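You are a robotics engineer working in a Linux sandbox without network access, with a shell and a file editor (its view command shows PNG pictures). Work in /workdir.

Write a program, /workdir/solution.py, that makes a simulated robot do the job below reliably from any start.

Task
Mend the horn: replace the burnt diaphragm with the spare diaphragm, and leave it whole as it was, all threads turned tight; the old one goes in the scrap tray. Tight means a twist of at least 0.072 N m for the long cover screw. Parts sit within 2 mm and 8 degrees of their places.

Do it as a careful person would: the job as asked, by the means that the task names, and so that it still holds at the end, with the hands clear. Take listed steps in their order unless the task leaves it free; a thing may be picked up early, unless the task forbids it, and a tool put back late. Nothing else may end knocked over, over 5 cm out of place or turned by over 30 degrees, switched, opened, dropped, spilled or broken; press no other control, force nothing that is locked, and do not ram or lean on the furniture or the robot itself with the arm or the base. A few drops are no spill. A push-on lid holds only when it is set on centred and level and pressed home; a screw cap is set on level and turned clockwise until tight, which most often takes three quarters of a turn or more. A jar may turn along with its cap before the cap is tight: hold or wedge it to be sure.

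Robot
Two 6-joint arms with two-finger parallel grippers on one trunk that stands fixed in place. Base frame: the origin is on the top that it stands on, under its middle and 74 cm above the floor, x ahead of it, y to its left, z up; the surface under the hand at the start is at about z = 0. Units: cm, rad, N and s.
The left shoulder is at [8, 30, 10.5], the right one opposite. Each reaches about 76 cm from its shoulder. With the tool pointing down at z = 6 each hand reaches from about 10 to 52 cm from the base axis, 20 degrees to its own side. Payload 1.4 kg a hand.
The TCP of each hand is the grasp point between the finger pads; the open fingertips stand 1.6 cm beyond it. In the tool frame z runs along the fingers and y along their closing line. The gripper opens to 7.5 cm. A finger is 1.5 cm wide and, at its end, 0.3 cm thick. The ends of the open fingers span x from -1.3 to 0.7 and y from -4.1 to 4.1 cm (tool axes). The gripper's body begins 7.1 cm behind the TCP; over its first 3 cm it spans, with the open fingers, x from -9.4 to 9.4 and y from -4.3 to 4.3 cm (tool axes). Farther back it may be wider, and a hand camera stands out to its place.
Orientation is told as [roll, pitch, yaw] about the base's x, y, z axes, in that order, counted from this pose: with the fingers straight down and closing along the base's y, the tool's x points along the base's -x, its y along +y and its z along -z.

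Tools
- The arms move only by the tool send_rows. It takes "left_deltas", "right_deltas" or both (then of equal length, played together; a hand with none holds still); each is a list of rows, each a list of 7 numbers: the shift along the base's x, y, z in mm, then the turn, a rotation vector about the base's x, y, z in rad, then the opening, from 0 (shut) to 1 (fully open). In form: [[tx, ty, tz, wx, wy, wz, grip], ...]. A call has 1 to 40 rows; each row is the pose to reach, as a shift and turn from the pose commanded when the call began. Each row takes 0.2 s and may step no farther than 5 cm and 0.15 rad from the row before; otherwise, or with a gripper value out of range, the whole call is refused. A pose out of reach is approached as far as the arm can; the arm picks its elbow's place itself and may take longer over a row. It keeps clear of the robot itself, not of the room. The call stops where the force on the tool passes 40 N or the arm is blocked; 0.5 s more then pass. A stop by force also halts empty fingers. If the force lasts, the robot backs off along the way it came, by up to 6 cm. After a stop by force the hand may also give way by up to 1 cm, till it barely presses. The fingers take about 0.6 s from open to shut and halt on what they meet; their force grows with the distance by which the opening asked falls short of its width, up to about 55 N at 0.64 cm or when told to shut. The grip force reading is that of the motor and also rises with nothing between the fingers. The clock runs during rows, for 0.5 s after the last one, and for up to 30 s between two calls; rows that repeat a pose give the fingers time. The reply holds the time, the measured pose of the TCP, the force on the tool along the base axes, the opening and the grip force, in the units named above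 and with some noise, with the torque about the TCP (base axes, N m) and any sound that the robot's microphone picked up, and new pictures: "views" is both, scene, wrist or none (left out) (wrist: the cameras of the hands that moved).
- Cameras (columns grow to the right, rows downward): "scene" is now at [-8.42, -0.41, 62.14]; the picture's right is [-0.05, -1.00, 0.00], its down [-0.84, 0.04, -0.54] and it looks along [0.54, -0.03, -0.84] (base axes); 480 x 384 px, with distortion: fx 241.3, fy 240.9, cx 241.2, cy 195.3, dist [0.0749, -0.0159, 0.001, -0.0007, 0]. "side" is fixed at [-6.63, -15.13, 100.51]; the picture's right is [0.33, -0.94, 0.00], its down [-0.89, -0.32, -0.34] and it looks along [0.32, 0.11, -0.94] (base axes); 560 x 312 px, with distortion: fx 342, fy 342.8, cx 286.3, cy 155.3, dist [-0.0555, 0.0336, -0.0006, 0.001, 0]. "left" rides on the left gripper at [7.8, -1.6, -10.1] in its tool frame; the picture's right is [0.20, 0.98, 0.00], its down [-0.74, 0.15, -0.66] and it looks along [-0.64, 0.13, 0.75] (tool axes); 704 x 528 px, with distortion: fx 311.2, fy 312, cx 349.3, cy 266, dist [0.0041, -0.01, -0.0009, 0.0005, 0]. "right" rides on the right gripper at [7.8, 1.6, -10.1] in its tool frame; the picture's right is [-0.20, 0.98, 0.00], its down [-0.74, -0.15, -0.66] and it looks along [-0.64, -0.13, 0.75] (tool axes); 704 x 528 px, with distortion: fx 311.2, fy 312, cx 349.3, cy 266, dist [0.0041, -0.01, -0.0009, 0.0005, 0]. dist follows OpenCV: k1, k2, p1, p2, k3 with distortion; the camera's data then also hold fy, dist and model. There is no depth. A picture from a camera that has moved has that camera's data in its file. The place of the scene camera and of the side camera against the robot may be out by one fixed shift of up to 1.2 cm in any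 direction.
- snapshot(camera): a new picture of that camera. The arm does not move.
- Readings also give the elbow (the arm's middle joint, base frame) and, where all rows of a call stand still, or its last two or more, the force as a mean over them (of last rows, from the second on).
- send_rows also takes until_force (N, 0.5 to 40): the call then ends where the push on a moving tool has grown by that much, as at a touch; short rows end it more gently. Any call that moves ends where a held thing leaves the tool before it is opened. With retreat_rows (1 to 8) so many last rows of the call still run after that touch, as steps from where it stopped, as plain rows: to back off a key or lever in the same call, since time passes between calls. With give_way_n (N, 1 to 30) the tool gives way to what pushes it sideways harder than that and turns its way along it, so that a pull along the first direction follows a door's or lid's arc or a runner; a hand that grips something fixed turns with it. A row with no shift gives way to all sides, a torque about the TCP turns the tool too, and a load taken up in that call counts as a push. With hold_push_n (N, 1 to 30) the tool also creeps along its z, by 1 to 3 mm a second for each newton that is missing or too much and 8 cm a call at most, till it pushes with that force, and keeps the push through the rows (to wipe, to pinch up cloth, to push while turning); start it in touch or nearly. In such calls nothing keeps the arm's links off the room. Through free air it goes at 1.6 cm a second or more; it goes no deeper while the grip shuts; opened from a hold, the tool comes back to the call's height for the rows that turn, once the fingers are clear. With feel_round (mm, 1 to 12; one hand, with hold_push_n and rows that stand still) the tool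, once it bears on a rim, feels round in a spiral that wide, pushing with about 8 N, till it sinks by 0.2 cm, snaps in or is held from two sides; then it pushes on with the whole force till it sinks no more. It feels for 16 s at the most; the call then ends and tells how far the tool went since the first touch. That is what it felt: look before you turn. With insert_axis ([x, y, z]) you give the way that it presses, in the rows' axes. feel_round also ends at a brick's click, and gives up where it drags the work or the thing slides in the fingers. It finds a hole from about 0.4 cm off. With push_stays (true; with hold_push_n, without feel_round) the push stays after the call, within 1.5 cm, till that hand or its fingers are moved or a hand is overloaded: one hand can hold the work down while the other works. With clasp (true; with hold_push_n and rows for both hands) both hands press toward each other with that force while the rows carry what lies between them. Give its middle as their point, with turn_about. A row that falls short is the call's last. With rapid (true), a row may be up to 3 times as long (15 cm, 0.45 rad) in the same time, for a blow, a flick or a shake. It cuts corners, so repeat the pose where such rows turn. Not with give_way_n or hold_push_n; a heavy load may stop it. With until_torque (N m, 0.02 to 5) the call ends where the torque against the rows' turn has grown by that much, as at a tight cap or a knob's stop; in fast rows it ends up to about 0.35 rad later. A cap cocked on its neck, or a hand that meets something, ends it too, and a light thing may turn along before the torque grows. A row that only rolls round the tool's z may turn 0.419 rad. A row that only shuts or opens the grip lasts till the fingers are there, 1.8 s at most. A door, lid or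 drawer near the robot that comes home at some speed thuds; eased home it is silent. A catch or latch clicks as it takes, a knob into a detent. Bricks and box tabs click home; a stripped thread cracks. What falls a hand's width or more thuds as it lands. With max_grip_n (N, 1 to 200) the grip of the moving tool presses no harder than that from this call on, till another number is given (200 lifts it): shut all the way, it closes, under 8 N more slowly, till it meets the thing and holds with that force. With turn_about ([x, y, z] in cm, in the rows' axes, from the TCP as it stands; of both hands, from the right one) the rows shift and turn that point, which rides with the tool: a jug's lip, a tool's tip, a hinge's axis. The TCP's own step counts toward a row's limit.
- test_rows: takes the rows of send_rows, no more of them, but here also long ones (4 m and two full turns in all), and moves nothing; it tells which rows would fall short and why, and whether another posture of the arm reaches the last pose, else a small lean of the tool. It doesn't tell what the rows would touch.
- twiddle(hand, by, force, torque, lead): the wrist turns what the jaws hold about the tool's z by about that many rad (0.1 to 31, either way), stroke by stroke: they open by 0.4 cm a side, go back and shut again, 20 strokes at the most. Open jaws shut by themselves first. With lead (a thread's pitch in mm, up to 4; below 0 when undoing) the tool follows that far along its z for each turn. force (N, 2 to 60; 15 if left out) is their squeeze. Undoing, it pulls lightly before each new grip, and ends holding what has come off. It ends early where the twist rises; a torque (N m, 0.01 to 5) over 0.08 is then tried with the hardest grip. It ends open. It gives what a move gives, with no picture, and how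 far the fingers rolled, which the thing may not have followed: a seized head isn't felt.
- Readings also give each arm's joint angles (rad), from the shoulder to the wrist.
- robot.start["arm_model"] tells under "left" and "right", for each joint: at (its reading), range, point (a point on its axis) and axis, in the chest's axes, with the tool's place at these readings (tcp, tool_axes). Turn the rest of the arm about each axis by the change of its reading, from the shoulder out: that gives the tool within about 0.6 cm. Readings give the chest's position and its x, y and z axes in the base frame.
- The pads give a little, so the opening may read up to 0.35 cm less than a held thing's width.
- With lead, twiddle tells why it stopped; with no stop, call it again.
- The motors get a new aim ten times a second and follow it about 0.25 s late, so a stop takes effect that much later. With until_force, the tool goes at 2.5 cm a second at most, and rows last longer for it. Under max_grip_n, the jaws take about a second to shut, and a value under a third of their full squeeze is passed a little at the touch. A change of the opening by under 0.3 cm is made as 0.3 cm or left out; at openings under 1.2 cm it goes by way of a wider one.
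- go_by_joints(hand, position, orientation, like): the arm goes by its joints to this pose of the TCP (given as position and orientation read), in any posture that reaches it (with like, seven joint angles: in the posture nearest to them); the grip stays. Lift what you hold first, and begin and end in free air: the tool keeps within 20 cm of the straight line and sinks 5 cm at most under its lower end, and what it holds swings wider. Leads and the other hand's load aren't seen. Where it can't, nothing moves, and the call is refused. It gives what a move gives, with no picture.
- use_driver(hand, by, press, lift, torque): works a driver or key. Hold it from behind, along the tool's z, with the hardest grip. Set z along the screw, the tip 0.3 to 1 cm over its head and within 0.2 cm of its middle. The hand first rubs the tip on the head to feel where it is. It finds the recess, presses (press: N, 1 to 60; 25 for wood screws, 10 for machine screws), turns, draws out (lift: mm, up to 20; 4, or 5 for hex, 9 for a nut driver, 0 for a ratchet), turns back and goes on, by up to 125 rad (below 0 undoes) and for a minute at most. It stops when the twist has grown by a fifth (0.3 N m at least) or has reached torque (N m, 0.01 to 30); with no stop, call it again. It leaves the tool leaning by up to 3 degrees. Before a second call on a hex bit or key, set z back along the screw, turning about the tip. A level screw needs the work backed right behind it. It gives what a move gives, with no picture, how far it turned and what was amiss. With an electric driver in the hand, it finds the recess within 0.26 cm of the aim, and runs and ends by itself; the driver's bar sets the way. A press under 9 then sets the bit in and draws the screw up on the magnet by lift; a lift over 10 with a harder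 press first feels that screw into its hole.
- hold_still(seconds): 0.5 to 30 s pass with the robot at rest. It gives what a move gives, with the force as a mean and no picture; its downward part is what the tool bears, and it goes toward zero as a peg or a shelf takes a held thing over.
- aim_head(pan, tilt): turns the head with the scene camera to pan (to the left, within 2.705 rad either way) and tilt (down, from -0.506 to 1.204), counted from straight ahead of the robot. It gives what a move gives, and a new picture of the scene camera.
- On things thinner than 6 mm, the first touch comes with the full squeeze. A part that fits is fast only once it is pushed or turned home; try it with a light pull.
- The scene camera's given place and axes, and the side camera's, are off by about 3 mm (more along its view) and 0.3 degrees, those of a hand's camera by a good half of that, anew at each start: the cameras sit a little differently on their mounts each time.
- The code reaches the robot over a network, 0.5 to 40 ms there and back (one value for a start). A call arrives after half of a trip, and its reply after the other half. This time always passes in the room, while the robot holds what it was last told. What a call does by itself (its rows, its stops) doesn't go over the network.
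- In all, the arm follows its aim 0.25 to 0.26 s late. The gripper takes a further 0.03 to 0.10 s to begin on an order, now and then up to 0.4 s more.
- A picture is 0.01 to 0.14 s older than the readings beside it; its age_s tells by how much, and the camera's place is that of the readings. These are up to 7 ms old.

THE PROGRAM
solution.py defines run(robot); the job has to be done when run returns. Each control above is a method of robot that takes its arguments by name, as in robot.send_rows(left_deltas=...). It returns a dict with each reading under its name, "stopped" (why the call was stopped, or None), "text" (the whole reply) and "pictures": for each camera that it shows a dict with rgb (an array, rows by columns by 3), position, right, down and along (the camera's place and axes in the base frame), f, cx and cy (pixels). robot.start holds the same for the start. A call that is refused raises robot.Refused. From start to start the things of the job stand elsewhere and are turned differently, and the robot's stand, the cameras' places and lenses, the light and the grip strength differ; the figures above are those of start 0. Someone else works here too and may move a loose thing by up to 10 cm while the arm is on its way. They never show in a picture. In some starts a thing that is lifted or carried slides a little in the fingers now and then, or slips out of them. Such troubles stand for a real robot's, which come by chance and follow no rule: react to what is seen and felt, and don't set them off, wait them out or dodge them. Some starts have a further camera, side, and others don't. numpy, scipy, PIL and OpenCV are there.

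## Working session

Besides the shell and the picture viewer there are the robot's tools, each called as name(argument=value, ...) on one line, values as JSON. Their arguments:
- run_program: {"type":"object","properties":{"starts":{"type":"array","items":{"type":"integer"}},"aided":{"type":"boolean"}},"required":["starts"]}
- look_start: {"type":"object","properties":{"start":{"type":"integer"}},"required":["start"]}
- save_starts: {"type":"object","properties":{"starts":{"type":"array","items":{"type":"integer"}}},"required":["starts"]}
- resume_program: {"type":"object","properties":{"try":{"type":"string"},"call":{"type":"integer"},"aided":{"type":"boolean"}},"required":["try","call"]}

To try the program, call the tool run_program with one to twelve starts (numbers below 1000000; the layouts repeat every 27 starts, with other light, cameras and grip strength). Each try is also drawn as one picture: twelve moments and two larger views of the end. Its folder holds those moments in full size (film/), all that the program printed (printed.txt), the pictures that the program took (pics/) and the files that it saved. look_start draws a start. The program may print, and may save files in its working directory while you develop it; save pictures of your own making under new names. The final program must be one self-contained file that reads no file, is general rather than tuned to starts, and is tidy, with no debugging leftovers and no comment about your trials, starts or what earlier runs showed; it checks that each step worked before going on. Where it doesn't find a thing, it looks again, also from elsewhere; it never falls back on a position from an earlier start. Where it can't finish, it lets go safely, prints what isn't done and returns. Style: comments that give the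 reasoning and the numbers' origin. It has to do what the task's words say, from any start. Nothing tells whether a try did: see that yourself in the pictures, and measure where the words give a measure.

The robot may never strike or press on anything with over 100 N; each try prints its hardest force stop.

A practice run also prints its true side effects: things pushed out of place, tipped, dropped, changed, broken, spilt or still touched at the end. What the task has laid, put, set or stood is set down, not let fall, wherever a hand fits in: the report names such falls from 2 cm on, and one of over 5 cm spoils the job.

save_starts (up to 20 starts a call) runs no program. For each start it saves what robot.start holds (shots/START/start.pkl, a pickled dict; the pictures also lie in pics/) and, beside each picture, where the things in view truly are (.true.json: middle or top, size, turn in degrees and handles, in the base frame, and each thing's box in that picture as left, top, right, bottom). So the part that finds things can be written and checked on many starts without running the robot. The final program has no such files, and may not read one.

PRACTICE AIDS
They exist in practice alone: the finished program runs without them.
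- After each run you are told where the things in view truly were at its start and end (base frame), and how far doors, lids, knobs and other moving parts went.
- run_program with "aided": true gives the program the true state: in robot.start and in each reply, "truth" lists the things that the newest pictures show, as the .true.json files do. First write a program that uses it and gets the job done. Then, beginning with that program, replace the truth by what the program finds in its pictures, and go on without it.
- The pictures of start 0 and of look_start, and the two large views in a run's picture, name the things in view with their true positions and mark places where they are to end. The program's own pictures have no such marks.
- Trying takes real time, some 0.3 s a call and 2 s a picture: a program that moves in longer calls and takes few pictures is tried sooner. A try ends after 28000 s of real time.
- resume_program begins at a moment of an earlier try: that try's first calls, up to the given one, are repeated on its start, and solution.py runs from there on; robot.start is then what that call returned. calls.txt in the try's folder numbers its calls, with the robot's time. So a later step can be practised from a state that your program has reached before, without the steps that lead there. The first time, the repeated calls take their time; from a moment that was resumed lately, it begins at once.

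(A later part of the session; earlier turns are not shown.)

```bash
cd /workdir; cat src/c_arm.py src/d_models.py
```

```text
# ---------------------------------------------------------------- what is known of the arms and things

class GiveUp(Exception):
    """A step that can't be finished."""


class Dropped(GiveUp):
    """A held thing has left the fingers."""


class HeldDown(GiveUp):
    """The cover doesn't come up because a screw is in its thread."""


class Belief:
    """One Kalman filter over the errors of both arms' readings and the poses of the things."""

    def __init__(self):
        self.members, self.cov = [], np.zeros((0, 0))

    def join(self, member, spread):
        """Take in a member with independent errors of that spread; gives its place in the filter."""
        place = slice(len(self.cov), len(self.cov) + len(spread))
        self.cov = np.pad(self.cov, (0, len(spread)))
        self.cov[place, place] = np.diag(np.square(spread))
        self.members.append(member)
        return place

    def update(self, G, doubt, step, doubt_after):
        """Take in a fit that moved the six numbers G @ errors by step and narrowed their doubt."""
        gain = self.cov @ G.T @ np.linalg.inv(doubt)
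        self.cov -= gain @ (doubt - doubt_after) @ gain.T
        self.cov = (self.cov + self.cov.T) / 2
        change = gain @ step
        for member in self.members:
            member.correct(change[member.place])


def carried(A, B):
    """The matrix that turns a nudge of pose A into that of a pose B which rides on it."""
    D = inv(B) @ A
    R = D[:3, :3]
    return np.block([[R, np.cross(D[:3, 3], R.T).T], [np.zeros((3, 3)), R]])


class Thing:
    """A thing with its model. It stands in the room, or rides on a holder: a hand or another thing."""

    def __init__(self, belief, name, solids):
        self.belief, self.name, self.solids = belief, name, solids
        self.corners = np.vstack([solid.corners() for solid in solids])
        self.holder, self.local = None, None
        self.place = belief.join(self, np.zeros(6))

    @property
    def pose(self):
        return self.local if self.holder is None else self.holder.pose @ self.local

    @property
    def found(self):
        return self.local is not None and getattr(self.holder, 'found', True)

    def correct(self, change):
        if self.local is not None:
            self.local = nudge(self.local, change)

    def slopes(self):
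        """The nudge of its pose for each error in the filter."""
        G = np.zeros((6, len(self.belief.cov)))
        G[:, self.place] = np.eye(6)
        return G if self.holder is None else G + carried(self.holder.pose, self.pose) @ self.holder.slopes()

    def put(self, pose, spread, holder=None):
        """Forget what was known: it is within spread of pose, in its holder's axes if it has one."""
        self.holder, self.local = holder, pose
        self.belief.cov[self.place], self.belief.cov[:, self.place] = 0, 0
        self.loosen(spread)

    def hand_to(self, holder):
        """From now on it rides on holder (None: it stands), from where it is believed to be."""
        pose, G = self.pose, self.slopes()
        if holder is not None:
            G = G - carried(holder.pose, pose) @ holder.slopes()
        F = np.eye(len(self.belief.cov))
        F[self.place] = G
        self.belief.cov = F @ self.belief.cov @ F.T
        self.holder, self.local = holder, pose if holder is None else inv(holder.pose) @ pose

    def loosen(self, spread, axes=None):
        """Allow for a move of that spread, in its own axes or in those of the pose axes."""
        turned = np.eye(6) if axes is None else carried(axes, self.pose)
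        self.belief.cov[self.place, self.place] += turned * np.square(spread) @ turned.T


# ---------------------------------------------------------------- the arms

SHOULDER = np.eye(6)[1]
PINCH = np.array([0, 0, 1.2])       # the middle of the finger pads in the tool's axes
WRIST = np.array([-4.4, 0, -16.6])  # where the last two joints' axes meet


def hand_spheres(mirror, width, tips):
    """Spheres (x, y, z, radius in the tool's axes) that fill fingers, body, camera and wrist."""
    spheres = [(x, y, -8.7, 1.7) for x in (-7.8, -5.4, -3, -.8) for y in (-2.8, 0, 2.8)]
    spheres += [(7.8, 1.6 * mirror, -10.1, 3), (3.5, 0, -12, 2.5), (-4.4, 0, -12.5, 4.5), (-4.4, 0, -17, 5.5)]
    for z in (1.6, -.6, -2.6, -4.6, -6.4)[0 if tips else 1:]:
        # A finger is a wedge that widens by 0.93 cm and thickens by 0.27 cm for each cm from its tip.
        back, radius = -.8 - .93 * (1.8 - z), .15 + .135 * (1.8 - z)
        spheres += [(x, side * (width / 2 + radius), z, radius) for side in (-1, 1)
                    for x in np.linspace(back + radius, .7 - radius, int(-back / 2) + 2)]
    return np.array(spheres)


class Arm:
    """One arm: where its hand truly is, and how to get it to a pose in spite of its soft joints."""

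    # A joint moves only once its aim leads it by about this much (measured in small steps).
    PLAY = np.array([6.5, 13, 12, 7, 5, 5]) * 1e-3
    # No weight rests on the first joint's gear, so the arm trails that motor by this much (seen by camera).
    BACKLASH = .0025
    # Stiffness in N cm / rad, from how far each joint gives under the driver's weight.
    STIFFNESS = np.array([80, 80, 80, 10, 10, 10]) * 100.
    COUNT = .0015       # a turn below this can't be told from none

    def __init__(self, robot, belief, side):
        self.robot, self.belief, self.side = robot, belief, side
        self.mirror = 1 if side == 'right' else -1
        model = robot.start['arm_model'][side]
        chest = frame(np.array(robot.start['chest axes']).T, robot.start['chest position'])
        self.joints = [k for k, axis in enumerate(model['axis']) if any(axis)]
        self.zero, self.limits, points, axes = (np.array(model[k], float)[self.joints]
                                                for k in ('at', 'range', 'point', 'axis'))
        self.points = apply(chest, points)
        self.axes = axes @ chest[:3, :3].T / np.linalg.norm(axes, axis=1, keepdims=True)
        u, _, vt = np.linalg.svd(np.array(model['tool_axes'], float).T)
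        self.home = chest @ frame(u @ vt, model['tcp'])
        # Each joint truly stands at its reading + an offset + a share of its travel + a give under load
        # + a share of its backlash.
        self.errors = np.zeros(24)
        self.place = belief.join(self, np.r_[[.015, .025, .025, .045, .045, .045], [.02] * 6, [5e-5] * 6, [.4] * 6])
        self.forces = {}        # name: (point in the tool's axes, force of the hand on it in the base's axes)
        self.held, self.held_width = None, 0.
        self.q, self.slack, self.trim = self.zero, np.zeros(6), np.zeros(6)
        self.read(robot.start)
        self.opening, self.aim = min(1., self.width / 7.5), self.q + self.slack
        view = View(robot.start['pictures'][side])
        self.mount = fit_mount(view, inv(self.chain(self.q)[0]) @ view.pose, self.mirror, self.width)

    def read(self, reply, aims=()):
        # The joints read in steps of 0.1 degree; the pose, read to 0.1 mm and 1 mrad, refines them.
        q = np.array(reply[self.side + '_joint angles'])[self.joints]
        roll, pitch, yaw = reply[self.side + '_orientation']
        turn = rot(yaw * UP) @ rot([0, pitch, 0]) @ rot([roll, 0, 0]) @ np.diag([-1., 1., -1.])
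        T, J = self.chain(q)
        weight = np.r_[[.006] * 3, [.0004] * 3] ** -2
        miss = gap(T, frame(turn, reply[self.side + '_position']))
        q = q + np.linalg.solve(J.T * weight @ J + np.eye(6) / .0006 ** 2, J.T * weight @ miss)
        # The aims on the way here tell on which side of the backlash the arm was left.
        swing, before = self.q[0], self.slack[0]
        for aim in aims:
            swing = np.clip(swing, *(aim[0] - self.trim[0] + self.PLAY[0] * np.array([-1, 1])))
        self.slack[0] = np.clip(q[0] - swing, -self.BACKLASH, self.BACKLASH)
        q = q - self.slack
        # What the error model leaves out grows with the way travelled.
        self.loosen(.004 * np.sqrt(abs(q - self.q)) + .15 * abs(self.slack[0] - before) * np.eye(6)[0])
        self.q, self.width, self.reply = q, reply[self.side + '_gripper_width'], reply

    def correct(self, change):
        self.errors += change

    def loosen(self, spread):
        """Allow for a change of that spread in the joints' offsets."""
        offsets = self.place.start + np.arange(6)
        self.belief.cov[offsets, offsets] += np.square(spread)

    def links(self, q):
        """The tool's pose at joint angles q, and a point and the axis of each joint."""
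        T, points, axes = np.eye(4), [], []
        for point, axis, turn in zip(self.points, self.axes, q - self.zero):
            points.append(apply(T, point))
            axes.append(T[:3, :3] @ axis)
            R = rot(axis * turn)
            T = T @ frame(R, point - R @ point)
        return T @ self.home, np.array(points), np.array(axes)

    def chain(self, q):
        """The tool's pose at joint angles q, and its nudge for each joint's turn."""
        T, points, axes = self.links(q)
        return T, np.vstack([(np.cross(axes, T[:3, 3] - points) @ T[:3, :3]).T, (axes @ T[:3, :3]).T])

    def torques(self, q):
        if not self.forces:
            return np.zeros(6)
        T, J = self.chain(q)
        local = [(point, T[:3, :3].T @ force) for point, force in self.forces.values()]
        return J.T @ sum(np.r_[force, np.cross(point, force)] for point, force in local)

    def terms(self, q):
        return np.array([np.ones(6), q - self.zero, self.torques(q), self.slack])

    def angles(self, q):
        return q + (self.errors.reshape(4, 6) * self.terms(q)).sum(0)

    def truly(self, q):
        return self.chain(self.angles(q))

    @property
    def pose(self):
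        return self.truly(self.q)[0]

    def slopes(self):
        G = np.zeros((6, len(self.belief.cov)))
        J = self.truly(self.q)[1]
        G[:, self.place] = np.hstack([J * term for term in self.terms(self.q)])
        return G

    def solve(self, goal, q=None):
        """The readings at which the hand truly is at goal, or None if it is out of reach."""
        q = self.q if q is None else q
        weight = np.r_[1, 1, 1, 20, 20, 20]
        for _ in range(12):
            T, J = self.truly(q)
            miss, J = gap(T, goal) * weight, J * weight[:, None]
            if np.linalg.norm(miss) < .003:
                return q
            step = np.linalg.solve(J.T @ J + .05 * np.eye(6), J.T @ miss)
            # 0.05 rad short of the limits leaves room for the aim to lead the joint.
            q = np.clip(q + step / max(1, abs(step).max() / .5), self.limits[:, 0] + .05, self.limits[:, 1] - .05)
        return None

    def bearing(self, point):
        """The heading from the arm's foot to a point."""
        return np.arctan2(point[1] - self.points[0, 1], point[0] - self.points[0, 0])

    def folded(self, bearing):
        """Readings with the hand 18 cm out and 28 cm up, leaning by 45 degrees: above all on the table."""
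        return np.array([bearing * self.mirror, -.68, 1.75, 1.29, np.pi / 2, 0])

    def reach(self, goal):
        """Like solve, but whatever the arm's present posture.

        The first guess is in closed form, from the arm model's build: the shoulder lies 2 cm ahead of
        the foot, three links of 26.4, 25.2 and 7.4 cm swing in one plane, and they end in the wrist.
        """
        wrist = apply(goal, WRIST)
        bearing = self.bearing(wrist)
        R = rot(-bearing * UP) @ goal[:3, :3] * [-1, 1, -1]
        pitch, roll, spin = np.arctan2(R[0, 2], R[2, 2]), np.arcsin(R[1, 2].clip(-1, 1)), np.arctan2(R[1, 0], R[1, 1])
        out = np.linalg.norm((wrist - self.points[0])[:2]) - 2 + 7.4 * np.sin(pitch)
        up = wrist[2] - self.points[1, 2] + 7.4 * np.cos(pitch)
        cosine = (out ** 2 + up ** 2 - 26.4 ** 2 - 25.2 ** 2) / (2 * 26.4 * 25.2)
        bend = np.arccos(np.clip(cosine, -1, .99))
        shoulder = np.arctan2(out, up) - np.arctan2(25.2 * np.sin(bend), 26.4 + 25.2 * np.cos(bend))
        q = np.array([bearing * self.mirror, shoulder, bend + .24, np.pi + pitch - shoulder - bend - .24,
                      np.pi / 2 + roll * self.mirror, -spin * self.mirror])
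        if cosine > 1.05 or (q < self.limits[:, 0] - .05).any() or (q > self.limits[:, 1] + .05).any():
            return None
        return self.solve(goal, q)

    def spheres(self, q, hand, upper_arm=False):
        """The spheres of hand, and spheres along the arm, in the base's axes."""
        T, joints, _ = self.links(self.angles(q))
        arm = [np.linspace(joints[k], joints[k + 1], 7) for k in ((1, 2) if upper_arm else (2,))]
        return np.vstack([np.c_[apply(T, hand[:, :3]), hand[:, 3]], np.c_[np.vstack(arm), [5.] * 7 * len(arm)]])

    def hand(self, load=True):
        spheres = hand_spheres(self.mirror, self.width, True)
        if self.held and load:
            corners = apply(self.held.local, self.held.corners)
            spheres = np.vstack([spheres, np.c_[corners, np.zeros(len(corners))]])
        return spheres

    def strain(self, q):
        return self.torques(q) / self.STIFFNESS

    def rows(self, start, stop, pace):
        """The number of even steps from start to stop in each of which the hand shifts and turns by less than pace."""
        speeds = np.array([self.chain(at)[1] @ (stop - start) for at in np.linspace(start, stop, 3)])
        return int((np.linalg.norm(speeds.reshape(3, 2, 3), axis=2) / pace).max()) + 1

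    def send(self, aims, **options):
        """Play rows through these joint aims. False if the robot cut the move short."""
        # A row may step 5 cm and 0.15 rad at most, so longer steps are split.
        aims = [aim for a, b in zip([self.aim, *aims], aims)
                for aim in np.linspace(a, b, self.rows(a, b, (4.5, .135)) + 1)[1:]]
        for first in range(0, len(aims), 40):
            base, rows = self.chain(self.aim)[0], []
            for aim in aims[first:first + 40]:
                T = self.chain(aim)[0]
                rows.append([*(10 * (T[:3, 3] - base[:3, 3])), *rotvec(T[:3, :3] @ base[:3, :3].T), self.opening])
            reply = self.robot.send_rows(**{self.side + '_deltas': np.array(rows).tolist()}, **options)
            self.read(reply, [] if reply['stopped'] else aims[first:first + 40])
            self.aim = self.q + self.slack if reply['stopped'] else aim
            if self.held and self.width < self.held_width - .8:
                raise Dropped(f'the {self.held.name} slipped out of the {self.side} hand')
            if self.reply['stopped']:
                return False
            if 'out of reach' in self.reply['text'] and abs(self.lead()).max() > .03:
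                self.aim = self.rest()
                return False
        return True

    def lead(self):
        return self.aim - self.q - self.trim - self.strain(self.q)

    def rest(self):
        """The aim that pulls on no joint, so that none slips."""
        return self.aim - self.lead() + self.slack

    def follow(self, route):
        """Lead the joints through route, each aim ahead by the play in the joint's direction."""
        aims, lead, last, run = [], np.clip(self.lead(), -self.PLAY, self.PLAY), self.q, np.zeros(6)
        for q in route:
            step = np.where(abs(q - last) > self.COUNT / 2, q - last, 0)
            run = np.where(step * run < 0, 0, run) + step
            lead, last = np.where(step, np.sign(step) * self.PLAY, lead), last + step
            aims.append(last + lead + self.trim + self.strain(q))
        if not self.send(aims):
            return False
        # A joint that has run freely should trail its aim by just the play; what is left over is an offset.
        excess = np.clip(self.lead() - np.sign(run) * self.PLAY, -self.PLAY, self.PLAY)
        self.trim += .3 * excess * (abs(run) > 10 * self.COUNT)
        return True

    def glide(self, stops, pace=2.5):
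        """Move through these readings, the hand pace cm a row at most."""
        route, q = [], self.q
        for stop in stops:
            rows = self.rows(q, stop, (pace, .04 * pace))
            # The first row is split as it also takes up the play, the last so that the joints catch up.
            steps = [.4, *range(1, rows), *(rows - np.array([.4, .15, .04, 0]))]
            route += [q + (stop - q) * step / rows for step in steps]
            q = stop
        return self.follow(route)

    def go(self, goal, pace=1.5):
        """A short move to a pose."""
        stop = self.solve(goal)
        if stop is None:
            raise GiveUp(f'the {self.side} hand can not reach {goal[:3, 3].round(1)}')
        return self.glide([stop], pace)

    def settle(self, goal, within, turn, point=PINCH, tries=10):
        """Correct till a point (tool axes) is within those bounds (base axes) of its place at goal.

        Each joint that is moved lands a reading step or two off, and more if it has to turn back,
        so of all sets of joints the one is moved that promises the smallest miss.
        """
        scale, drag = 1 / np.r_[within, [turn] * 3], 0
        for attempt in range(tries + 1):
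            T, J = self.truly(self.q)
            turned = np.kron(np.eye(2), T[:3, :3]) * scale[:, None]
            J = turned @ carried(T, T @ shift(*point)) @ J
            miss = turned @ gap(T @ shift(*point), goal @ shift(*point))
            if abs(miss).max() < 1 or attempt == tries:
                return abs(miss).max() < 1
            lead, options = self.lead() - drag, []
            for chosen in list(itertools.product((0, 1), repeat=6))[1:]:
                A = J * chosen
                step = np.linalg.solve(A.T @ A + np.eye(6) / .03 ** 2, A.T @ miss)
                slack = abs(np.sign(step) * self.PLAY - lead)
                scatter = (A ** 2).sum(0) @ (.5 * self.COUNT + .06 * slack) ** 2
                options.append((np.sum((miss - A @ step) ** 2) + scatter, chosen, step))
            _, chosen, step = min(options)
            eased, before = np.clip(lead, -.6 * self.PLAY, .6 * self.PLAY), self.q
            self.send([self.aim - lead + np.where(chosen, .85 * step + np.sign(step) * self.PLAY, eased)] * 2)
            # A joint that stuck, or trails by more than the play, is led by that much more next time.
            lead, way = self.lead() - drag, np.sign(self.q - before) * (abs(self.q - before) > 1.5 * self.COUNT) * chosen
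            excess = np.where(way, .5 * (lead - way * self.PLAY), lead - np.clip(lead, -self.PLAY, self.PLAY))
            drag += np.clip(excess, -self.PLAY, self.PLAY)

    def lever(self, q, point):
        """How far a point (tool axes) rises for each rad of the shoulder."""
        T, J = self.truly(q)
        return T[2, :3] @ (carried(T, T @ shift(*point)) @ J)[:3, 1]

    def above(self, goal, rise, point=PINCH):
        """The pose from which a dip of that much ends at goal."""
        q = self.reach(goal)
        return shift(z=rise) @ goal if q is None else self.truly(q + SHOULDER * rise / self.lever(q, point))[0]

    def dip(self, rise, point=PINCH):
        """Raise or lower a point (tool axes) by the shoulder alone; gives how far it fell short.

        The shoulder is about level with the work, so this is a nearly plumb move, and as the other
        joints stay at rest it has none of their sideways scatter. It pushes with some 5 N at most.
        """
        lever = self.lever(self.q, point)
        goal, way = self.q[1] + rise / lever, np.sign(rise / lever)
        aim = self.rest() + SHOULDER * way * self.PLAY[1]
        for share in (max(.5, 1 - .5 / max(abs(rise), .01)), .7, 1):
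            turn = share * (goal - self.q[1])
            if turn * way < self.COUNT / 2:
                break
            rows = np.linspace(0, turn, int(abs(turn * lever) / .4) + 2)[1:]
            if not self.send([aim + SHOULDER * row for row in [*rows, rows[-1]]]) or way * self.lead()[1] > .035:
                break
            aim = np.where(SHOULDER, self.aim, self.rest())
        return (goal - self.q[1]) * way * abs(lever)

    def grip(self, width, **options):
        self.opening = float(np.clip(width / 7.5, 0, 1))
        # Under a force limit the fingers may still be on their way when a call ends.
        for _ in range(5):
            before = self.width
            self.send([self.rest()] * 3, **options)
            if min(abs(self.width - width), abs(self.width - before)) < .15:
                break

    def let_go(self, width):
        self.held, self.forces = None, {}
        self.grip(width)

    def view(self):
        self.send([self.aim], views='wrist')
        view = View(self.reply['pictures'][self.side])
        hide_gripper(view, self.mount, self.mirror, self.width)
        view.pose = self.pose @ self.mount
        return view


# ---------------------------------------------------------------- models
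# Sizes were measured from pictures taken all round each thing.

# The horn: origin on the table under its axis, x toward the far screw, red dot toward -y.
PLATE = 7.8
BOLTS = [4.1 * np.array([np.cos(a), np.sin(a)]) for a in np.radians([0, 120, -120])]
HORN = [Box('black', 6, 8, (0, .4), trim=1, step=.5),
        Drum('black', 4.8, (0, 1.6), edges=''), Drum('black', 3., (0, 4.8), edges=''),
        Drum('steel', 5., (4.8, 5.4)), Drum('black', 5.2, (5.4, 7)), Drum('steel', 5., (7, PLATE)),
        Drum('steel', 3.45, (PLATE, PLATE + .35), bore=2.94, edges=''),
        Drum('red', .36, (PLATE, PLATE + .01), (0, -4.46), edges='t', step=.15),
        Drum('black', 1.76, (PLATE, PLATE + .01), edges='t'),
        *[Drum('black', .23, (PLATE, PLATE + .01), at, edges='t') for at in BOLTS]]

# The horn's parts, each with its origin in the middle of its underside.
COVER = [Drum('blue', 3.97, (0, 2.42)), Drum('blue', 1.96, (2.2, 3.75), edges='s'),
         Drum('blue', 1.81, (3, 4.02), edges='t'), *[Drum('blue', .74, (0, 2.5), at) for at in BOLTS],
         *[Drum('chrome', .45, (2.5, 3.3), at, edges='') for at in BOLTS]]
RING = [Drum('bright', 2.8, (-.03, .87), bore=2.08, edges='tbsij', step=.2)]
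FRAME = [Drum('black', 2.8, (.03, 1.17), bore=1.83, step=.2), Drum('black', 2., (1, 1.33), bore=1.83, edges='i'),
         Box('red', .43, (-3.5, -2.6), (.03, .84), step=.12), Box('bright', .43, (2.6, 3.5), (.03, .84), step=.12)]
SPARE = [*FRAME, Drum('gold', 1.63, (0, 1.04), edges='')]
BURNT = [*FRAME, Drum('black', 1.83, (0, 1.04), edges='')]

# The driver: origin at its tip, z up the shaft, the way bar's green end toward +y.
BAR = 10.25
DRIVER = [Box('green', 2.09, 2.09, (11.22, 22), fillet=.6), Box('black', 2.11, 1.3, (12.66, 19.09), step=.2),
          Drum('black', 1.43, (9.6, 11.22), edges='s', step=.15), Drum('black', 1., (8.6, 9.6), edges=''),
          Box('green', .4, (0, 3), (BAR - .5, BAR + .5), step=0), Box('red', .4, (-3, 0), (BAR - .5, BAR + .5), step=0),
          Rod(.3, (2.3, 8.6)), Rod(.27, (.5, 2.3))]

# The other things, each with its origin on the table under its middle. The tool block lies along x
# and has the plain screwdriver in its far hole; STAND is the place of the driver's tip in it.
STAND = np.array([-4.15, 0, .6])
BLOCK = [Box('wood', 9.5, 3.5, (0, 7), step=.5), Drum('chrome', .3, (7, 10), (4.15, 0), edges=''),
         Drum('yellow', 1.5, (10, 19.6), (4.15, 0), edges='')]
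TRAY = [Box('red', 6.2, 6.2, (0, .4), step=0),
        *[Box('red', x, y, (0, 3), trim=.5, step=.5) for wall in ((-6.5, -6.2), (6.2, 6.5))
          for x, y in ((wall, 6.5), (6.5, wall))]]
SCREW_BLOCK = [Box('wood', 2, 4.8, (0, 2.6))]
PAD = [Box('pink', 4, 4, (0, .8))]
BOTTLE = [Drum('bright', 1.7, (0, 6), edges='s'), Drum('blue', .95, (6.4, 8.2))]

MODELS = {'horn': HORN, 'cover': COVER, 'ring': RING, 'burnt diaphragm': BURNT, 'spare diaphragm': SPARE,
          'driver': DRIVER, 'tool block': BLOCK, 'scrap tray': TRAY, 'pad': PAD,
          'screw block': SCREW_BLOCK, 'bottle': BOTTLE}

# How a thing is picked out where its place isn't known: the colour of a patch on it, the patch's
# middle in the thing's axes, its area in cm2, and the turns in degrees from which a fit is tried.
SIGNS = {
    'horn': ('blue', (0, 0, 10), (20, 110), (-30, 0, 30)),
    'tool block': ('wood', (0, 0, 5), (50, 400), (-60, -40, -20, 0, 20, 40, 60)),
    'scrap tray': ('red', (0, 0, 1.5), (50, 260), (-30, 0, 30)),
    'screw block': ('wood', (0, 0, 1.5), (20, 80), (-60, -30, 0, 30, 60, 90)),
    'pad': ('pink', (0, 0, .6), (20, 90), (-30, 0, 30)),
    'bottle': ('blue', (0, 0, 7.5), (1.5, 9), (0,)),
    'cover': ('blue', (0, 0, 2), (20, 110), (-40, 0, 40))}

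# The robot's own fixed parts: the post of the head with its flange, and the foot of each arm.
FIXTURES = [Drum('black', 3.5, (0, 70)), Drum('black', 6, (0, 2)),
            Drum('black', 5.5, (0, 15), (6, 30)), Drum('black', 5.5, (0, 15), (6, -30))]
```

```bash
cd /workdir; cat src/e_bench.py src/f_parts.py
```

```text
# ---------------------------------------------------------------- finding things and moving among them

FLAT = np.array([0, 0, .02, .003, .003, 0])     # how well a thing on the table keeps to its plane
NUDGE = np.array([.8, .8, 0, 0, 0, .1])         # how far a touch may push a thing along the table
SLIP = np.repeat([.4, .1], 3)                   # how far a thing may shift in the fingers or in the horn
LEAFLET_FACE = np.array([-.85, 0, .53])         # the leaflet leans back by a little over 30 degrees


class Bench:
    """The arms and the things on the table."""

    def __init__(self, robot):
        self.robot, self.belief = robot, Belief()
        self.arms = self.left, self.right = [Arm(robot, self.belief, side) for side in ('left', 'right')]
        self.things = {name: Thing(self.belief, name, solids) for name, solids in MODELS.items()}
        self.horn, self.cover, self.ring, self.burnt, self.spare, self.driver, self.block, self.tray, self.pad = \
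            list(self.things.values())[:9]
        self.diaphragms = self.burnt, self.spare
        self.false_leads = []
        self.back = 70.     # how far ahead the table is free

    def known(self, *but):
        return [thing for thing in self.things.values() if thing.found and thing not in but]

    def other(self, arm):
        return self.left if arm is self.right else self.right

    def making_way(self, arm):
        """The other arm, unless it holds something: plans need not mind where it is now."""
        return [] if self.other(arm).held else [self.other(arm)]

    def picture(self, arm):
        view, other = arm.view(), self.other(arm)
        hide_spheres(view, other.spheres(other.q, other.hand(load=False), True))
        return view

    def overview(self):
        """The head camera's picture of the whole table, with the arms swung out of its way."""
        for arm in self.arms:
            self.travel(arm, arm.folded(-.8 * arm.mirror))
        view = View(self.robot.aim_head(pan=-.15, tilt=.95)['pictures']['scene'])
        for arm in self.arms:
            hide_spheres(view, arm.spheres(arm.q, arm.hand(load=False), True))
        return view

    def fit(self, view, arm, thing, again=False):
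        """Refine a thing's pose by a picture from that hand; False if it isn't seen."""
        camera = inv(arm.pose @ arm.mount)
        guess, others = camera @ thing.pose, [(t.solids, camera @ t.pose) for t in self.known(thing)]
        G = thing.slopes() - carried(arm.pose, thing.pose) @ arm.slopes()
        # The models and the camera's mount are good to about 0.2 mm and 0.1 degree.
        doubt = G @ self.belief.cov @ G.T + np.diag(np.repeat([.02, .002], 3) ** 2)
        fit, upset = Fit(view, thing.solids, guess, doubt, others), (0, np.zeros(6))
        turn = tab_turn(view, thing.solids, fit.pose, others) if thing in self.diaphragms and not again else 0
        if turn:
            thing.local = thing.local @ upright(0 * UP, turn + gap(guess, fit.pose)[5])
            thing.loosen([0, 0, 0, 0, 0, .04])
            return self.fit(view, arm, thing, again=True)
        # Where that fits poorly, a joint may have jumped across its backlash, as it does when its load
        # changes sides; or the thing may have been nudged or have slid in the fingers.
        unsure = [a for a in self.arms if a not in view.gauged and abs(G[:, a.place]).max() > 1e-6]
        joints = np.hstack([np.zeros((6, 0)), *(G[:, a.place][:, :6] for a in unsure)])
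        upsets = [(2 * Arm.BACKLASH, np.zeros(6))] * bool(unsure) + [(2 * Arm.BACKLASH, NUDGE if thing.holder is None else SLIP)]
        for jump, move in upsets:
            if fit.share < .85:
                wider = Fit(view, thing.solids, guess, doubt + jump ** 2 * joints @ joints.T + np.diag(move ** 2), others)
                if wider.sound() and wider.count > 1.2 * fit.count + 3:
                    fit, upset = wider, (jump, move)
        if not fit.sound():
            return False
        view.gauged += unsure
        for jumper in unsure:
            jumper.loosen(upset[0])
        thing.loosen(upset[1])
        self.belief.update(G, fit.prior, gap(guess, fit.pose), fit.doubt)
        return True

    def see(self, arm, *things):
        """Take a picture with that hand and refine these things by it; gives those that were seen."""
        view = self.picture(arm)
        return [thing for thing in things if self.fit(view, arm, thing)]

    def leads(self, view, label, thing):
        """The poses from which a fit of a thing is worth trying."""
        if thing in self.diaphragms:
            leads = [lead @ upright(0 * UP, turn) for lead in dark_rings(view, thing is self.spare)[:5]
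                     for turn in (0, -.3, .3)]
        elif thing is self.ring or thing is self.horn and self.cover.holder is not thing:
            # With no colour to go by, the 10 cm round its last place are combed.
            leads = [upright([*thing.pose[:2, 3] + step, 0], yaw_of(thing.pose))
                     for step in itertools.product((0, -4, 4, -8, 8, -12, 12), repeat=2)]
        else:
            colour, spot, areas, turns = SIGNS[thing.name]
            yaw = yaw_of(thing.pose) if thing is self.cover else 0
            leads = [upright(place, yaw + np.radians(turn)) @ shift(*-np.array(spot))
                     for place in patches(view, label, colour, spot[2], areas) for turn in turns]
        return [lead for lead in leads if self.may_stand(thing, lead[:3, 3])]

    def may_stand(self, thing, place):
        """Whether a place is in reach, not taken by something else and not yet looked at in vain."""
        return (min(np.linalg.norm(place[:2] - arm.points[0, :2]) for arm in self.arms) < 56
                and all(np.linalg.norm(place - lead) > 3 for t, lead in self.false_leads if t is thing)
                and all(solid.distance(apply(inv(t.pose), [place + .6 * UP]))[0] > .3
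                        for t in self.known(thing, self.pad) if t.holder is None for solid in t.solids))

    def search(self, view, thing):
        """Look all over a picture for a thing that stands on the table; False if it isn't there."""
        label, camera = labels(view), inv(view.pose)
        riders = [t for t in self.things.values() if t.holder is thing]
        others = [(t.solids, camera @ t.pose) for t in self.known(thing, *riders)]
        # A diaphragm may lie on the pad or aslant on its edge.
        rest = np.array([0, 0, .5, .12, .12, 0]) if thing in self.diaphragms else FLAT
        doubt = np.diag(np.array([1.5, 1.5, .6, .03, .03, .3]) ** 2 + rest ** 2)
        best, pose = .35, None
        for lead in self.leads(view, label, thing):
            T = camera @ lead
            if thing in self.diaphragms and T[2, 3] > 50:
                # From this far its edges blur together, so the lead is taken on trust if it is in sight.
                if pose is None and cast(others, apply(T, [UP]))[0][0] > 1:
                    pose = lead
                continue
            fit = Fit(view, thing.solids, T, doubt, others + [(t.solids, T @ t.local) for t in riders])
            if fit.share > best and fit.count > 15:
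                scene = [(thing.solids, fit.pose), *((t.solids, fit.pose @ t.local) for t in riders)]
                rating = fit.share * agreement(view, label, scene)
                if rating > best:
                    best, pose = rating, view.pose @ fit.pose
        if pose is not None:
            # The head camera's place may be out by 1.2 cm, and a hand's as much before its first look.
            thing.put(upright([*pose[:2, 3], 0], yaw_of(pose)), rest + [1.2, 1.2, 0, 0, 0, .1])
        return pose is not None

    def hunt(self, thing):
        """Find a thing with the head camera or else with the hands', which also see behind the horn."""
        if self.search(self.overview(), thing):
            return
        for swing, arm in itertools.product((1., .4, -.3), self.arms):
            if not arm.held:
                self.travel(arm, arm.folded(swing * arm.mirror) + [0, .14, .05, 0, 0, 0])
                view = self.picture(arm)
                if thing is not self.horn and self.horn.found:
                    self.fit(view, arm, self.horn)
                    view.pose = arm.pose @ arm.mount
                if self.search(view, thing):
                    return
        raise GiveUp(f'the {thing.name} is nowhere to be seen')

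    def viewpoints(self, arm, thing):
        """Readings from which that hand's camera has a clear sight of a thing, the nearest first."""
        middle = apply(thing.pose, (thing.corners.min(0) + thing.corners.max(0)) / 2)
        others = [(t.solids, t.pose) for t in self.known(thing, arm.held) if t.holder is not thing]
        # A load hides the middle of the picture, so a hand that holds something looks past it.
        aside = 8 if arm.held else 0
        for (tilt, back, height), swing in itertools.product(
                ((.3, 2, 11), (.3, 4, 16), (.6, 9, 16), (.6, 13, 22), (.6, 14, 26), (.1, -1, 9)), (0, .6, -.6, 1.2, -1.2)):
            pose = upright([*middle[:2], 0], arm.bearing(middle) + swing) @ hand_pose([-back, aside, height], 0, tilt)
            q, eye = arm.reach(pose), (pose @ arm.mount)[:3, 3]
            if q is not None and self.room(arm, [q], ignore=self.making_way(arm))[0] > 3:
                rays = middle + [[2, 0, 0], [-2, 0, 0], [0, 2, 0], [0, -2, 0]] - eye
                if cast([(solids, shift(*-eye) @ T) for solids, T in others], rays)[0].min() > .95:
                    yield q

    def inspect(self, thing, *arms):
        """Look at a standing thing with the first of arms that can, and find it again if it isn't there."""
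        for _ in range(4):
            for arm, q in itertools.islice(((arm, q) for arm in arms for q in self.viewpoints(arm, thing)), 2):
                self.stand_back(self.other(arm))
                self.travel(arm, q)
                view, before = self.picture(arm), thing.pose
                # A diaphragm's round outline fits at any turn, so its turn is always sought anew.
                if thing not in self.diaphragms and self.fit(view, arm, thing):
                    return
                if self.search(view, thing) and self.fit(view, arm, thing):
                    if np.linalg.norm(gap(before, thing.pose)[:2]) < 4:
                        return
                    break
            else:
                self.false_leads.append((thing, thing.pose[:3, 3]))
                self.hunt(thing)
        raise GiveUp(f'the {thing.name} can not be seen well')

    def room(self, arm, readings, hand=None, ignore=()):
        """At each of these readings, the least distance from the arm and its load to anything else."""
        hand, other = arm.hand() if hand is None else hand, self.other(arm)
        spheres = np.array([arm.spheres(q, hand) for q in readings])
        points = spheres[..., :3].reshape(-1, 3)
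        gaps = [points[:, 2], (points - [self.back, 0, 0]) @ LEAFLET_FACE]
        gaps += [solid.distance(points) for solid in FIXTURES]
        if other not in ignore:
            # The robot itself keeps its arms about 2 cm farther apart than they need.
            far = other.spheres(other.q, other.hand(), True)
            gaps.append((cdist(points, far[:, :3]) - far[:, 3]).min(1) - 2)
        for thing in self.known(arm.held, other.held, *ignore):
            local = apply(inv(thing.pose), points)
            gaps += [solid.distance(local) for solid in thing.solids]
        return (np.min(gaps, 0).reshape(len(readings), -1) - spheres[..., 3]).min(1)

    def way(self, arm, stop):
        """A short way to the readings stop that keeps 2 cm from everything, or less only near its ends."""
        ends = arm.q, stop
        rooms = self.room(arm, ends)

        def free(a, b):
            readings = np.linspace(a, b, int(abs(b - a).max() / .05) + 2)
            near = np.min([room + 8 * abs(readings - end).max(1) for room, end in zip(rooms, ends)], 0)
            return (self.room(arm, readings) > np.minimum(near, 2.2) - .2).all()

        def turnings(q, draws):
            lifted = [q - SHOULDER * lift for lift in (0, .12, .25, .4)]
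            drawn_in = [q + share * (arm.folded(q[0] * arm.mirror) - q) for share in (.5, 1)]
            drawn = lifted[2] + np.random.default_rng(0).normal(0, [.2, .2, .2, .3, .2, .7], (draws, 6))
            options = np.clip([*lifted, *drawn_in, *drawn], arm.limits[:, 0] + .04, arm.limits[:, 1] - .04)
            return [q, *(option for option in options[1:] if free(q, option))]

        if free(*ends):
            return [stop]
        for draws in (0, 40):
            ways = [np.array([arm.q, a, b, stop]) for a, b in itertools.product(*(turnings(q, draws) for q in ends))]
            for way in sorted(ways, key=lambda way: np.linalg.norm(np.diff(way, axis=0) * [1, 1, 1, .5, .5, .3], axis=1).sum()):
                if free(way[1], way[2]):
                    return [b for a, b in zip(way, way[1:]) if (a != b).any()]
        raise GiveUp(f'there is no free way for the {arm.side} arm')

    def travel(self, arm, goal):
        """Move to a pose or to joint readings, round whatever is in the way."""
        stop = goal if goal.shape == (6,) else arm.reach(goal)
        if stop is None:
            raise GiveUp(f'the {arm.side} hand can not reach {goal[:3, 3].round(1)}')
        for _ in range(3):
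            if abs(stop - arm.q).max() < .025 or arm.glide(self.way(arm, stop)):
                return
        raise GiveUp(f'the {arm.side} arm is held up on its way')

    def stand_back(self, arm):
        """Take an empty hand out of the other's way."""
        if not arm.held:
            self.travel(arm, arm.folded(-.3 * arm.mirror))

    def survey(self):
        """Fold the arms away and find what is on the table."""
        for arm in self.arms:
            # Nothing is known yet, so each arm rises in its own plane with its fingers drawn in.
            arm.grip(1.5)
            arm.glide([arm.q - .45 * SHOULDER, arm.folded(0)])
            arm.grip(7.5)
        self.cover.put(shift(z=PLATE), [.04, .04, .02, .003, .003, .01], self.horn)
        self.driver.put(shift(*STAND), [.15, .15, .03, .02, .02, .1], self.block)
        view = self.overview()
        for name in ('horn', 'tool block', 'scrap tray', 'screw block', 'pad', 'bottle', 'spare diaphragm'):
            self.search(view, self.things[name])
        for thing in (self.horn, self.block, self.tray, self.spare):
            if not thing.found:
                self.hunt(thing)
        # The leaflet stands behind all the other things, with a finger's breadth to spare at least.
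        self.back = max(self.horn.pose[0, 3] + 11, self.spare.pose[0, 3] + 5.5)
        # The horn is large and plain to see, so it is the best thing to gauge each arm's errors by.
        for arm in self.arms:
            self.inspect(self.horn, arm)


# ---------------------------------------------------------------- handling the horn's parts

# seat: height of its underside in the horn. grip: height of the pinch on it; the fingers end 0.85 cm
# lower, just above what lies beneath. hover: height over the seat at which it touches nothing yet.
# The weights (N) are reckoned from how far the wrist gives under each.
Part = collections.namedtuple('Part', 'seat grip width opening squeeze hover weight')
DIAPHRAGM = Part(PLATE, 1.5, 5.4, 7.5, 15, .7, .1)
PARTS = {'cover': Part(PLATE, 3.45, 3.9, 5.4, 20, .9, .9), 'ring': Part(9., 1.25, 5.4, 7.5, 15, .5, .3),
         'burnt diaphragm': DIAPHRAGM, 'spare diaphragm': DIAPHRAGM}
LEAN = .6       # the fingers' lean at which the left hand reaches over the horn wherever that stands
SLIDE = np.array([.12, .02, .12, .01, .03, .01])    # how far a part may slide in the fingers (tool axes)


class Fitter(Bench):
    """Moves parts between the horn and the table."""

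    def seat_of(self, part):
        return self.horn.pose @ shift(z=PARTS[part.name].seat)

    def space(self, arm, part, pose):
        """The room round the open hand at pose and on its way down there; -1 if it is out of reach."""
        if abs(wrap(np.arctan2(-pose[0, 1], pose[1, 1]) - arm.bearing(pose[:3, 3]))) > 1.8:
            return -1
        low = arm.reach(pose)
        high = None if low is None else arm.solve(shift(z=4) @ pose, low)
        if high is None:
            return -1
        hand = hand_spheres(arm.mirror, PARTS[part.name].opening, False)
        return self.room(arm, np.linspace(low, high, 3), hand, [part, *self.making_way(arm)]).min()

    def grips(self, arm, part, options, pose, needed=.7):
        """The grips (heading, tilt) of options for which there is room with the part at pose, the roomiest first."""
        grips = [hand_pose(PARTS[part.name].grip * UP, *option) @ shift(*-PINCH) for option in options]
        spaces = np.minimum([self.space(arm, part, pose @ grip) for grip in grips], 2)
        return [grips[k] for k in np.argsort(-spaces, kind='stable') if spaces[k] > needed]

    def horn_heading(self):
        """The left hand's heading at the horn: straight from its arm, but well off the diaphragm's tabs."""
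        return np.clip(self.left.bearing(self.horn.pose[:3, 3]) - yaw_of(self.horn.pose), -1.3, -.9)

    def horn_grips(self, part, pose, needed=.7):
        """The left hand's grips on a part at pose that also serve at the horn."""
        options = [(self.horn_heading() + swing, LEAN) for swing in (0, -.1, .1, -.2, .2)]
        return [grip for grip in self.grips(self.left, part, options, pose, needed)
                if self.left.reach(shift(z=4) @ self.seat_of(part) @ grip) is not None]

    def any_grips(self, arm, part):
        # Closing within 40 degrees of the line of a diaphragm's tabs would meet the tabs.
        headings = [a for a in np.radians(range(0, 360, 15)) if part in (self.cover, self.ring) or abs(np.sin(a)) > .64]
        headings.sort(key=lambda a: abs(wrap(a + yaw_of(part.pose) - arm.bearing(part.pose[:3, 3]))))
        return self.grips(arm, part, [(a, tilt) for tilt in (.3, .1, LEAN) for a in headings], part.pose)

    def spots(self, part):
        """Free places on the table in easy reach of the left hand, the roomier and nearer first."""
        foot = self.left.points[0] * [1, 1, 0]
        spots = np.array([foot + radius * np.array([np.cos(a), np.sin(a), 0])
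                          for radius in range(26, 47, 4) for a in np.arange(-1.5, .9, .1)])
        gaps = [solid.distance(spots) for solid in FIXTURES]
        for thing in self.known(part):
            gaps += [solid.distance(apply(inv(thing.pose), spots)) for solid in thing.solids]
            if thing is self.tray or thing.name in PARTS and thing.holder is None:
                # The hand's camera needs the 14 cm before each thing that the hand has yet to visit.
                toward = (foot - thing.pose[:3, 3]) / np.linalg.norm(foot - thing.pose[:3, 3])
                gaps.append(cdist(spots, thing.pose[:3, 3] + np.outer([6, 10, 14], toward)).min(1) - 2.5)
        free = np.min(gaps, 0) - abs(part.corners[:, :2]).max()
        cost = .1 * np.linalg.norm(spots - part.pose[:3, 3], axis=1) - np.minimum(free, 4)
        # The table ends beyond y = 50.
        usable = (free > 1.5) & (spots[:, 0] < self.back - 8) & (spots[:, 1] < 50)
        return [spots[k] for k in np.argsort(cost) if usable[k]]

    def waiting_place(self, part, arms):
        """An arm, its grip and a place for a part from which the left hand can later put it into the horn.

        If no single move turns it far enough, this gives one that turns it part of the way.
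        """
        if part.holder is self.horn:
            grips = [(self.left, grip) for grip in self.horn_grips(part, part.pose)]
        else:
            grips = [(arm, grip) for arm in arms for grip in self.any_grips(arm, part)]
        spots = self.spots(part)[:40]
        for needed, turns in ((1.9, (0, .35, -.35, .7, -.7)), (1.1, (0, .35, -.35, .7, -.7, 1.4, -1.4, 2.1, -2.1))):
            for turn, spot in itertools.product(turns, spots):
                place = upright(spot, self.left.bearing(spot) - self.horn_heading() + turn)
                fitting = next((option for option in grips if self.space(option[0], part, place @ option[1]) > needed), None)
                if fitting and (abs(turn) > 1 or self.horn_grips(part, place, needed)):
                    return *fitting, place
        raise GiveUp(f'there is no room to move the {part.name}')

    def pick(self, arm, part, grip):
        """Take a part and lift it clear; False if it wasn't where expected or wasn't caught."""
        size, sights = PARTS[part.name], [self.horn, part] if part.holder is self.horn else [part]
        self.stand_back(self.other(arm))
        self.travel(arm, arm.above(part.pose @ grip, 5))
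        arm.grip(size.opening)
        for rise in (2, 0, None):
            if not self.see(arm, *sights):
                break
            if rise is not None:
                arm.go(arm.above(part.pose @ grip, rise), pace=.8)
        else:
            arm.settle(part.pose @ grip, (.15, .15, .1), .025)
            arm.grip(0, max_grip_n=size.squeeze)
            if abs(arm.width - size.width) < .35:
                holder = part.holder
                self.take(arm, part)
                arm.forces['weight'] = (part.local[:3, 3], size.weight * UP)
                # A cover whose screws still hold comes up by their 4 mm of play only.
                if part is not self.cover or arm.dip(1.6) < .7:
                    arm.dip(3)
                    self.check_load(arm, *sights[:-1])
                    return True
                arm.dip(size.seat - part.pose[2, 3])
                part.hand_to(holder)
                arm.let_go(size.opening)
                arm.dip(3)
                raise HeldDown('a screw holds the cover down')
            arm.grip(size.opening)
        arm.dip(3)
        return False

    def take(self, arm, thing):
        """The fingers have closed on a thing, which moves it a little."""
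        arm.held, arm.held_width = thing, arm.width
        thing.hand_to(arm)
        thing.loosen([.1, .1, .05, .02, .02, .03])

    def check_load(self, arm, *others):
        """Look how the held part sits in the fingers now; gives those of the others that were seen."""
        view, part = self.picture(arm), arm.held
        part.loosen(SLIDE, arm.pose @ shift(*PINCH))
        self.fit(view, arm, part)
        return [thing for thing in others if self.fit(view, arm, thing)]

    def set_down(self, arm, place):
        """Stand the held part on the table or in the tray."""
        part = arm.held
        self.travel(arm, arm.above(place @ inv(part.local), 4.5))
        self.check_load(arm)
        arm.go(arm.above(place @ inv(part.local), 1.2))
        # Aiming 2.5 mm too low makes sure of the touch and presses with a newton or two.
        arm.dip(place[2, 3] - part.pose[2, 3] - .25)
        part.put(upright([*part.pose[:2, 3], place[2, 3]], yaw_of(part.pose)), FLAT + [.4, .4, 0, 0, 0, .03])
        arm.let_go(PARTS[part.name].opening)
        arm.dip(3.5)
        self.see(arm, part)
        arm.grip(7.5)

    def sits(self, part, within):
        """Whether a part is within that distance of its seat, and level to 2 degrees and true to 5."""
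        miss = gap(self.seat_of(part), part.pose)
        return np.linalg.norm(miss[:3]) < within and np.linalg.norm(miss[3:5]) < .035 and (part is self.ring or abs(miss[5]) < .09)

    def seat(self, part):
        """Set the held part into the horn and let go; True if it then sits in its place."""
        arm, size = self.left, PARTS[part.name]

        def hover(rise):
            return arm.above(self.seat_of(part) @ inv(part.local), rise, part.local[:3, 3])

        for _ in range(3):
            self.travel(arm, hover(5))
            if self.check_load(arm, self.horn):
                break
            self.inspect(self.horn, arm)
        else:
            raise GiveUp(f'the horn can not be seen past the {part.name}')
        for rise in (2.8, size.hover):
            arm.go(hover(rise), pace=.8)
            self.check_load(arm, self.horn)
        for _ in range(3):
            arm.settle(hover(size.hover), (.06, .06, .15), .012, part.local[:3, 3])
            self.see(arm, self.horn, part)
            if np.linalg.norm((apply(arm.pose, part.local[:3, 3]) - apply(hover(size.hover), part.local[:3, 3]))[:2]) < .09:
                break
        arm.dip(size.seat - part.pose[2, 3] - .05, part.local[:3, 3])
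        # A part that has landed on the rim of its seat is eased sideways till it drops in.
        for _ in range(3):
            self.check_load(arm, self.horn)
            if self.sits(part, .13):
                break
            arm.settle(hover(-.05), (.06, .06, .1), .02, part.local[:3, 3], tries=3)
        part.put(shift(z=size.seat) @ upright(0 * UP, yaw_of(inv(self.horn.pose) @ part.pose)), np.repeat([.15, .03], 3), self.horn)
        arm.let_go(size.opening)
        arm.dip(3)
        seen = self.see(arm, self.horn, part)
        arm.grip(7.5)
        # The task allows 2 mm and 8 degrees; the rest is left for the camera's error.
        return part in seen and self.sits(part, .16)

    def nearest_arms(self, part):
        free = [arm for arm in self.arms if not arm.held]
        return sorted(free, key=lambda arm: np.linalg.norm(part.pose[:2, 3] - arm.points[0, :2]))

    def persist(self, part, attempt):
        """Repeat an attempt at a part till it works, finding the part anew each time."""
        for _ in range(7):
            if part.holder is None:
                self.inspect(part, *self.nearest_arms(part))
            try:
                if attempt(part):
                    return
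            except Dropped as trouble:
                print(f'{trouble}; looking for it')
                self.recover(part)
            if part.holder is self.horn:
                self.inspect(self.horn, self.left)
        raise GiveUp(f'the {part.name} could not be moved')

    def recover(self, part):
        """A part has fallen: it is looked for under the hand."""
        arm = part.holder
        part.put(upright([*part.pose[:2, 3], 0], yaw_of(part.pose)), FLAT + [2, 2, 0, 0, 0, .3])
        arm.let_go(7.5)

    def park_part(self, part):
        """Move a part to where it can wait for the left hand."""
        arms = self.nearest_arms(part)
        arm, grip, place = self.waiting_place(part, arms)
        if not self.pick(arm, part, grip):
            return False
        self.set_down(arm, place)
        return True

    def make_ready(self, part):
        """True if the left hand can take a part the right way round for the horn; else it is moved."""
        if self.horn_grips(part, part.pose, 1):
            return True
        self.park_part(part)
        return False

    def scrap(self, part):
        """Lay a part in the middle of the scrap tray."""
        self.inspect(self.tray, self.left)
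        grips = self.horn_grips(part, part.pose) if part.holder else self.any_grips(self.left, part)
        if not grips or not self.pick(self.left, part, grips[0]):
            return False
        self.inspect(self.tray, self.left)
        floor = apply(self.tray.pose, .4 * UP)
        places = [upright(floor, self.left.bearing(floor) - np.arctan2(-grips[0][0, 1], grips[0][1, 1]) + turn)
                  for turn in (0, .3, -.3, .6, -.6)]
        self.set_down(self.left, max(places, key=lambda place: min(self.space(self.left, part, place @ grips[0]), 1.3)))
        return abs(gap(self.tray.pose, part.pose)[:2]).max() < 3

    def install(self, part):
        """Put a part into the horn."""
        if part.holder is None and not self.make_ready(part):
            return False
        grips = self.horn_grips(part, part.pose)
        return bool(grips) and self.pick(self.left, part, grips[0]) and self.seat(part)
```

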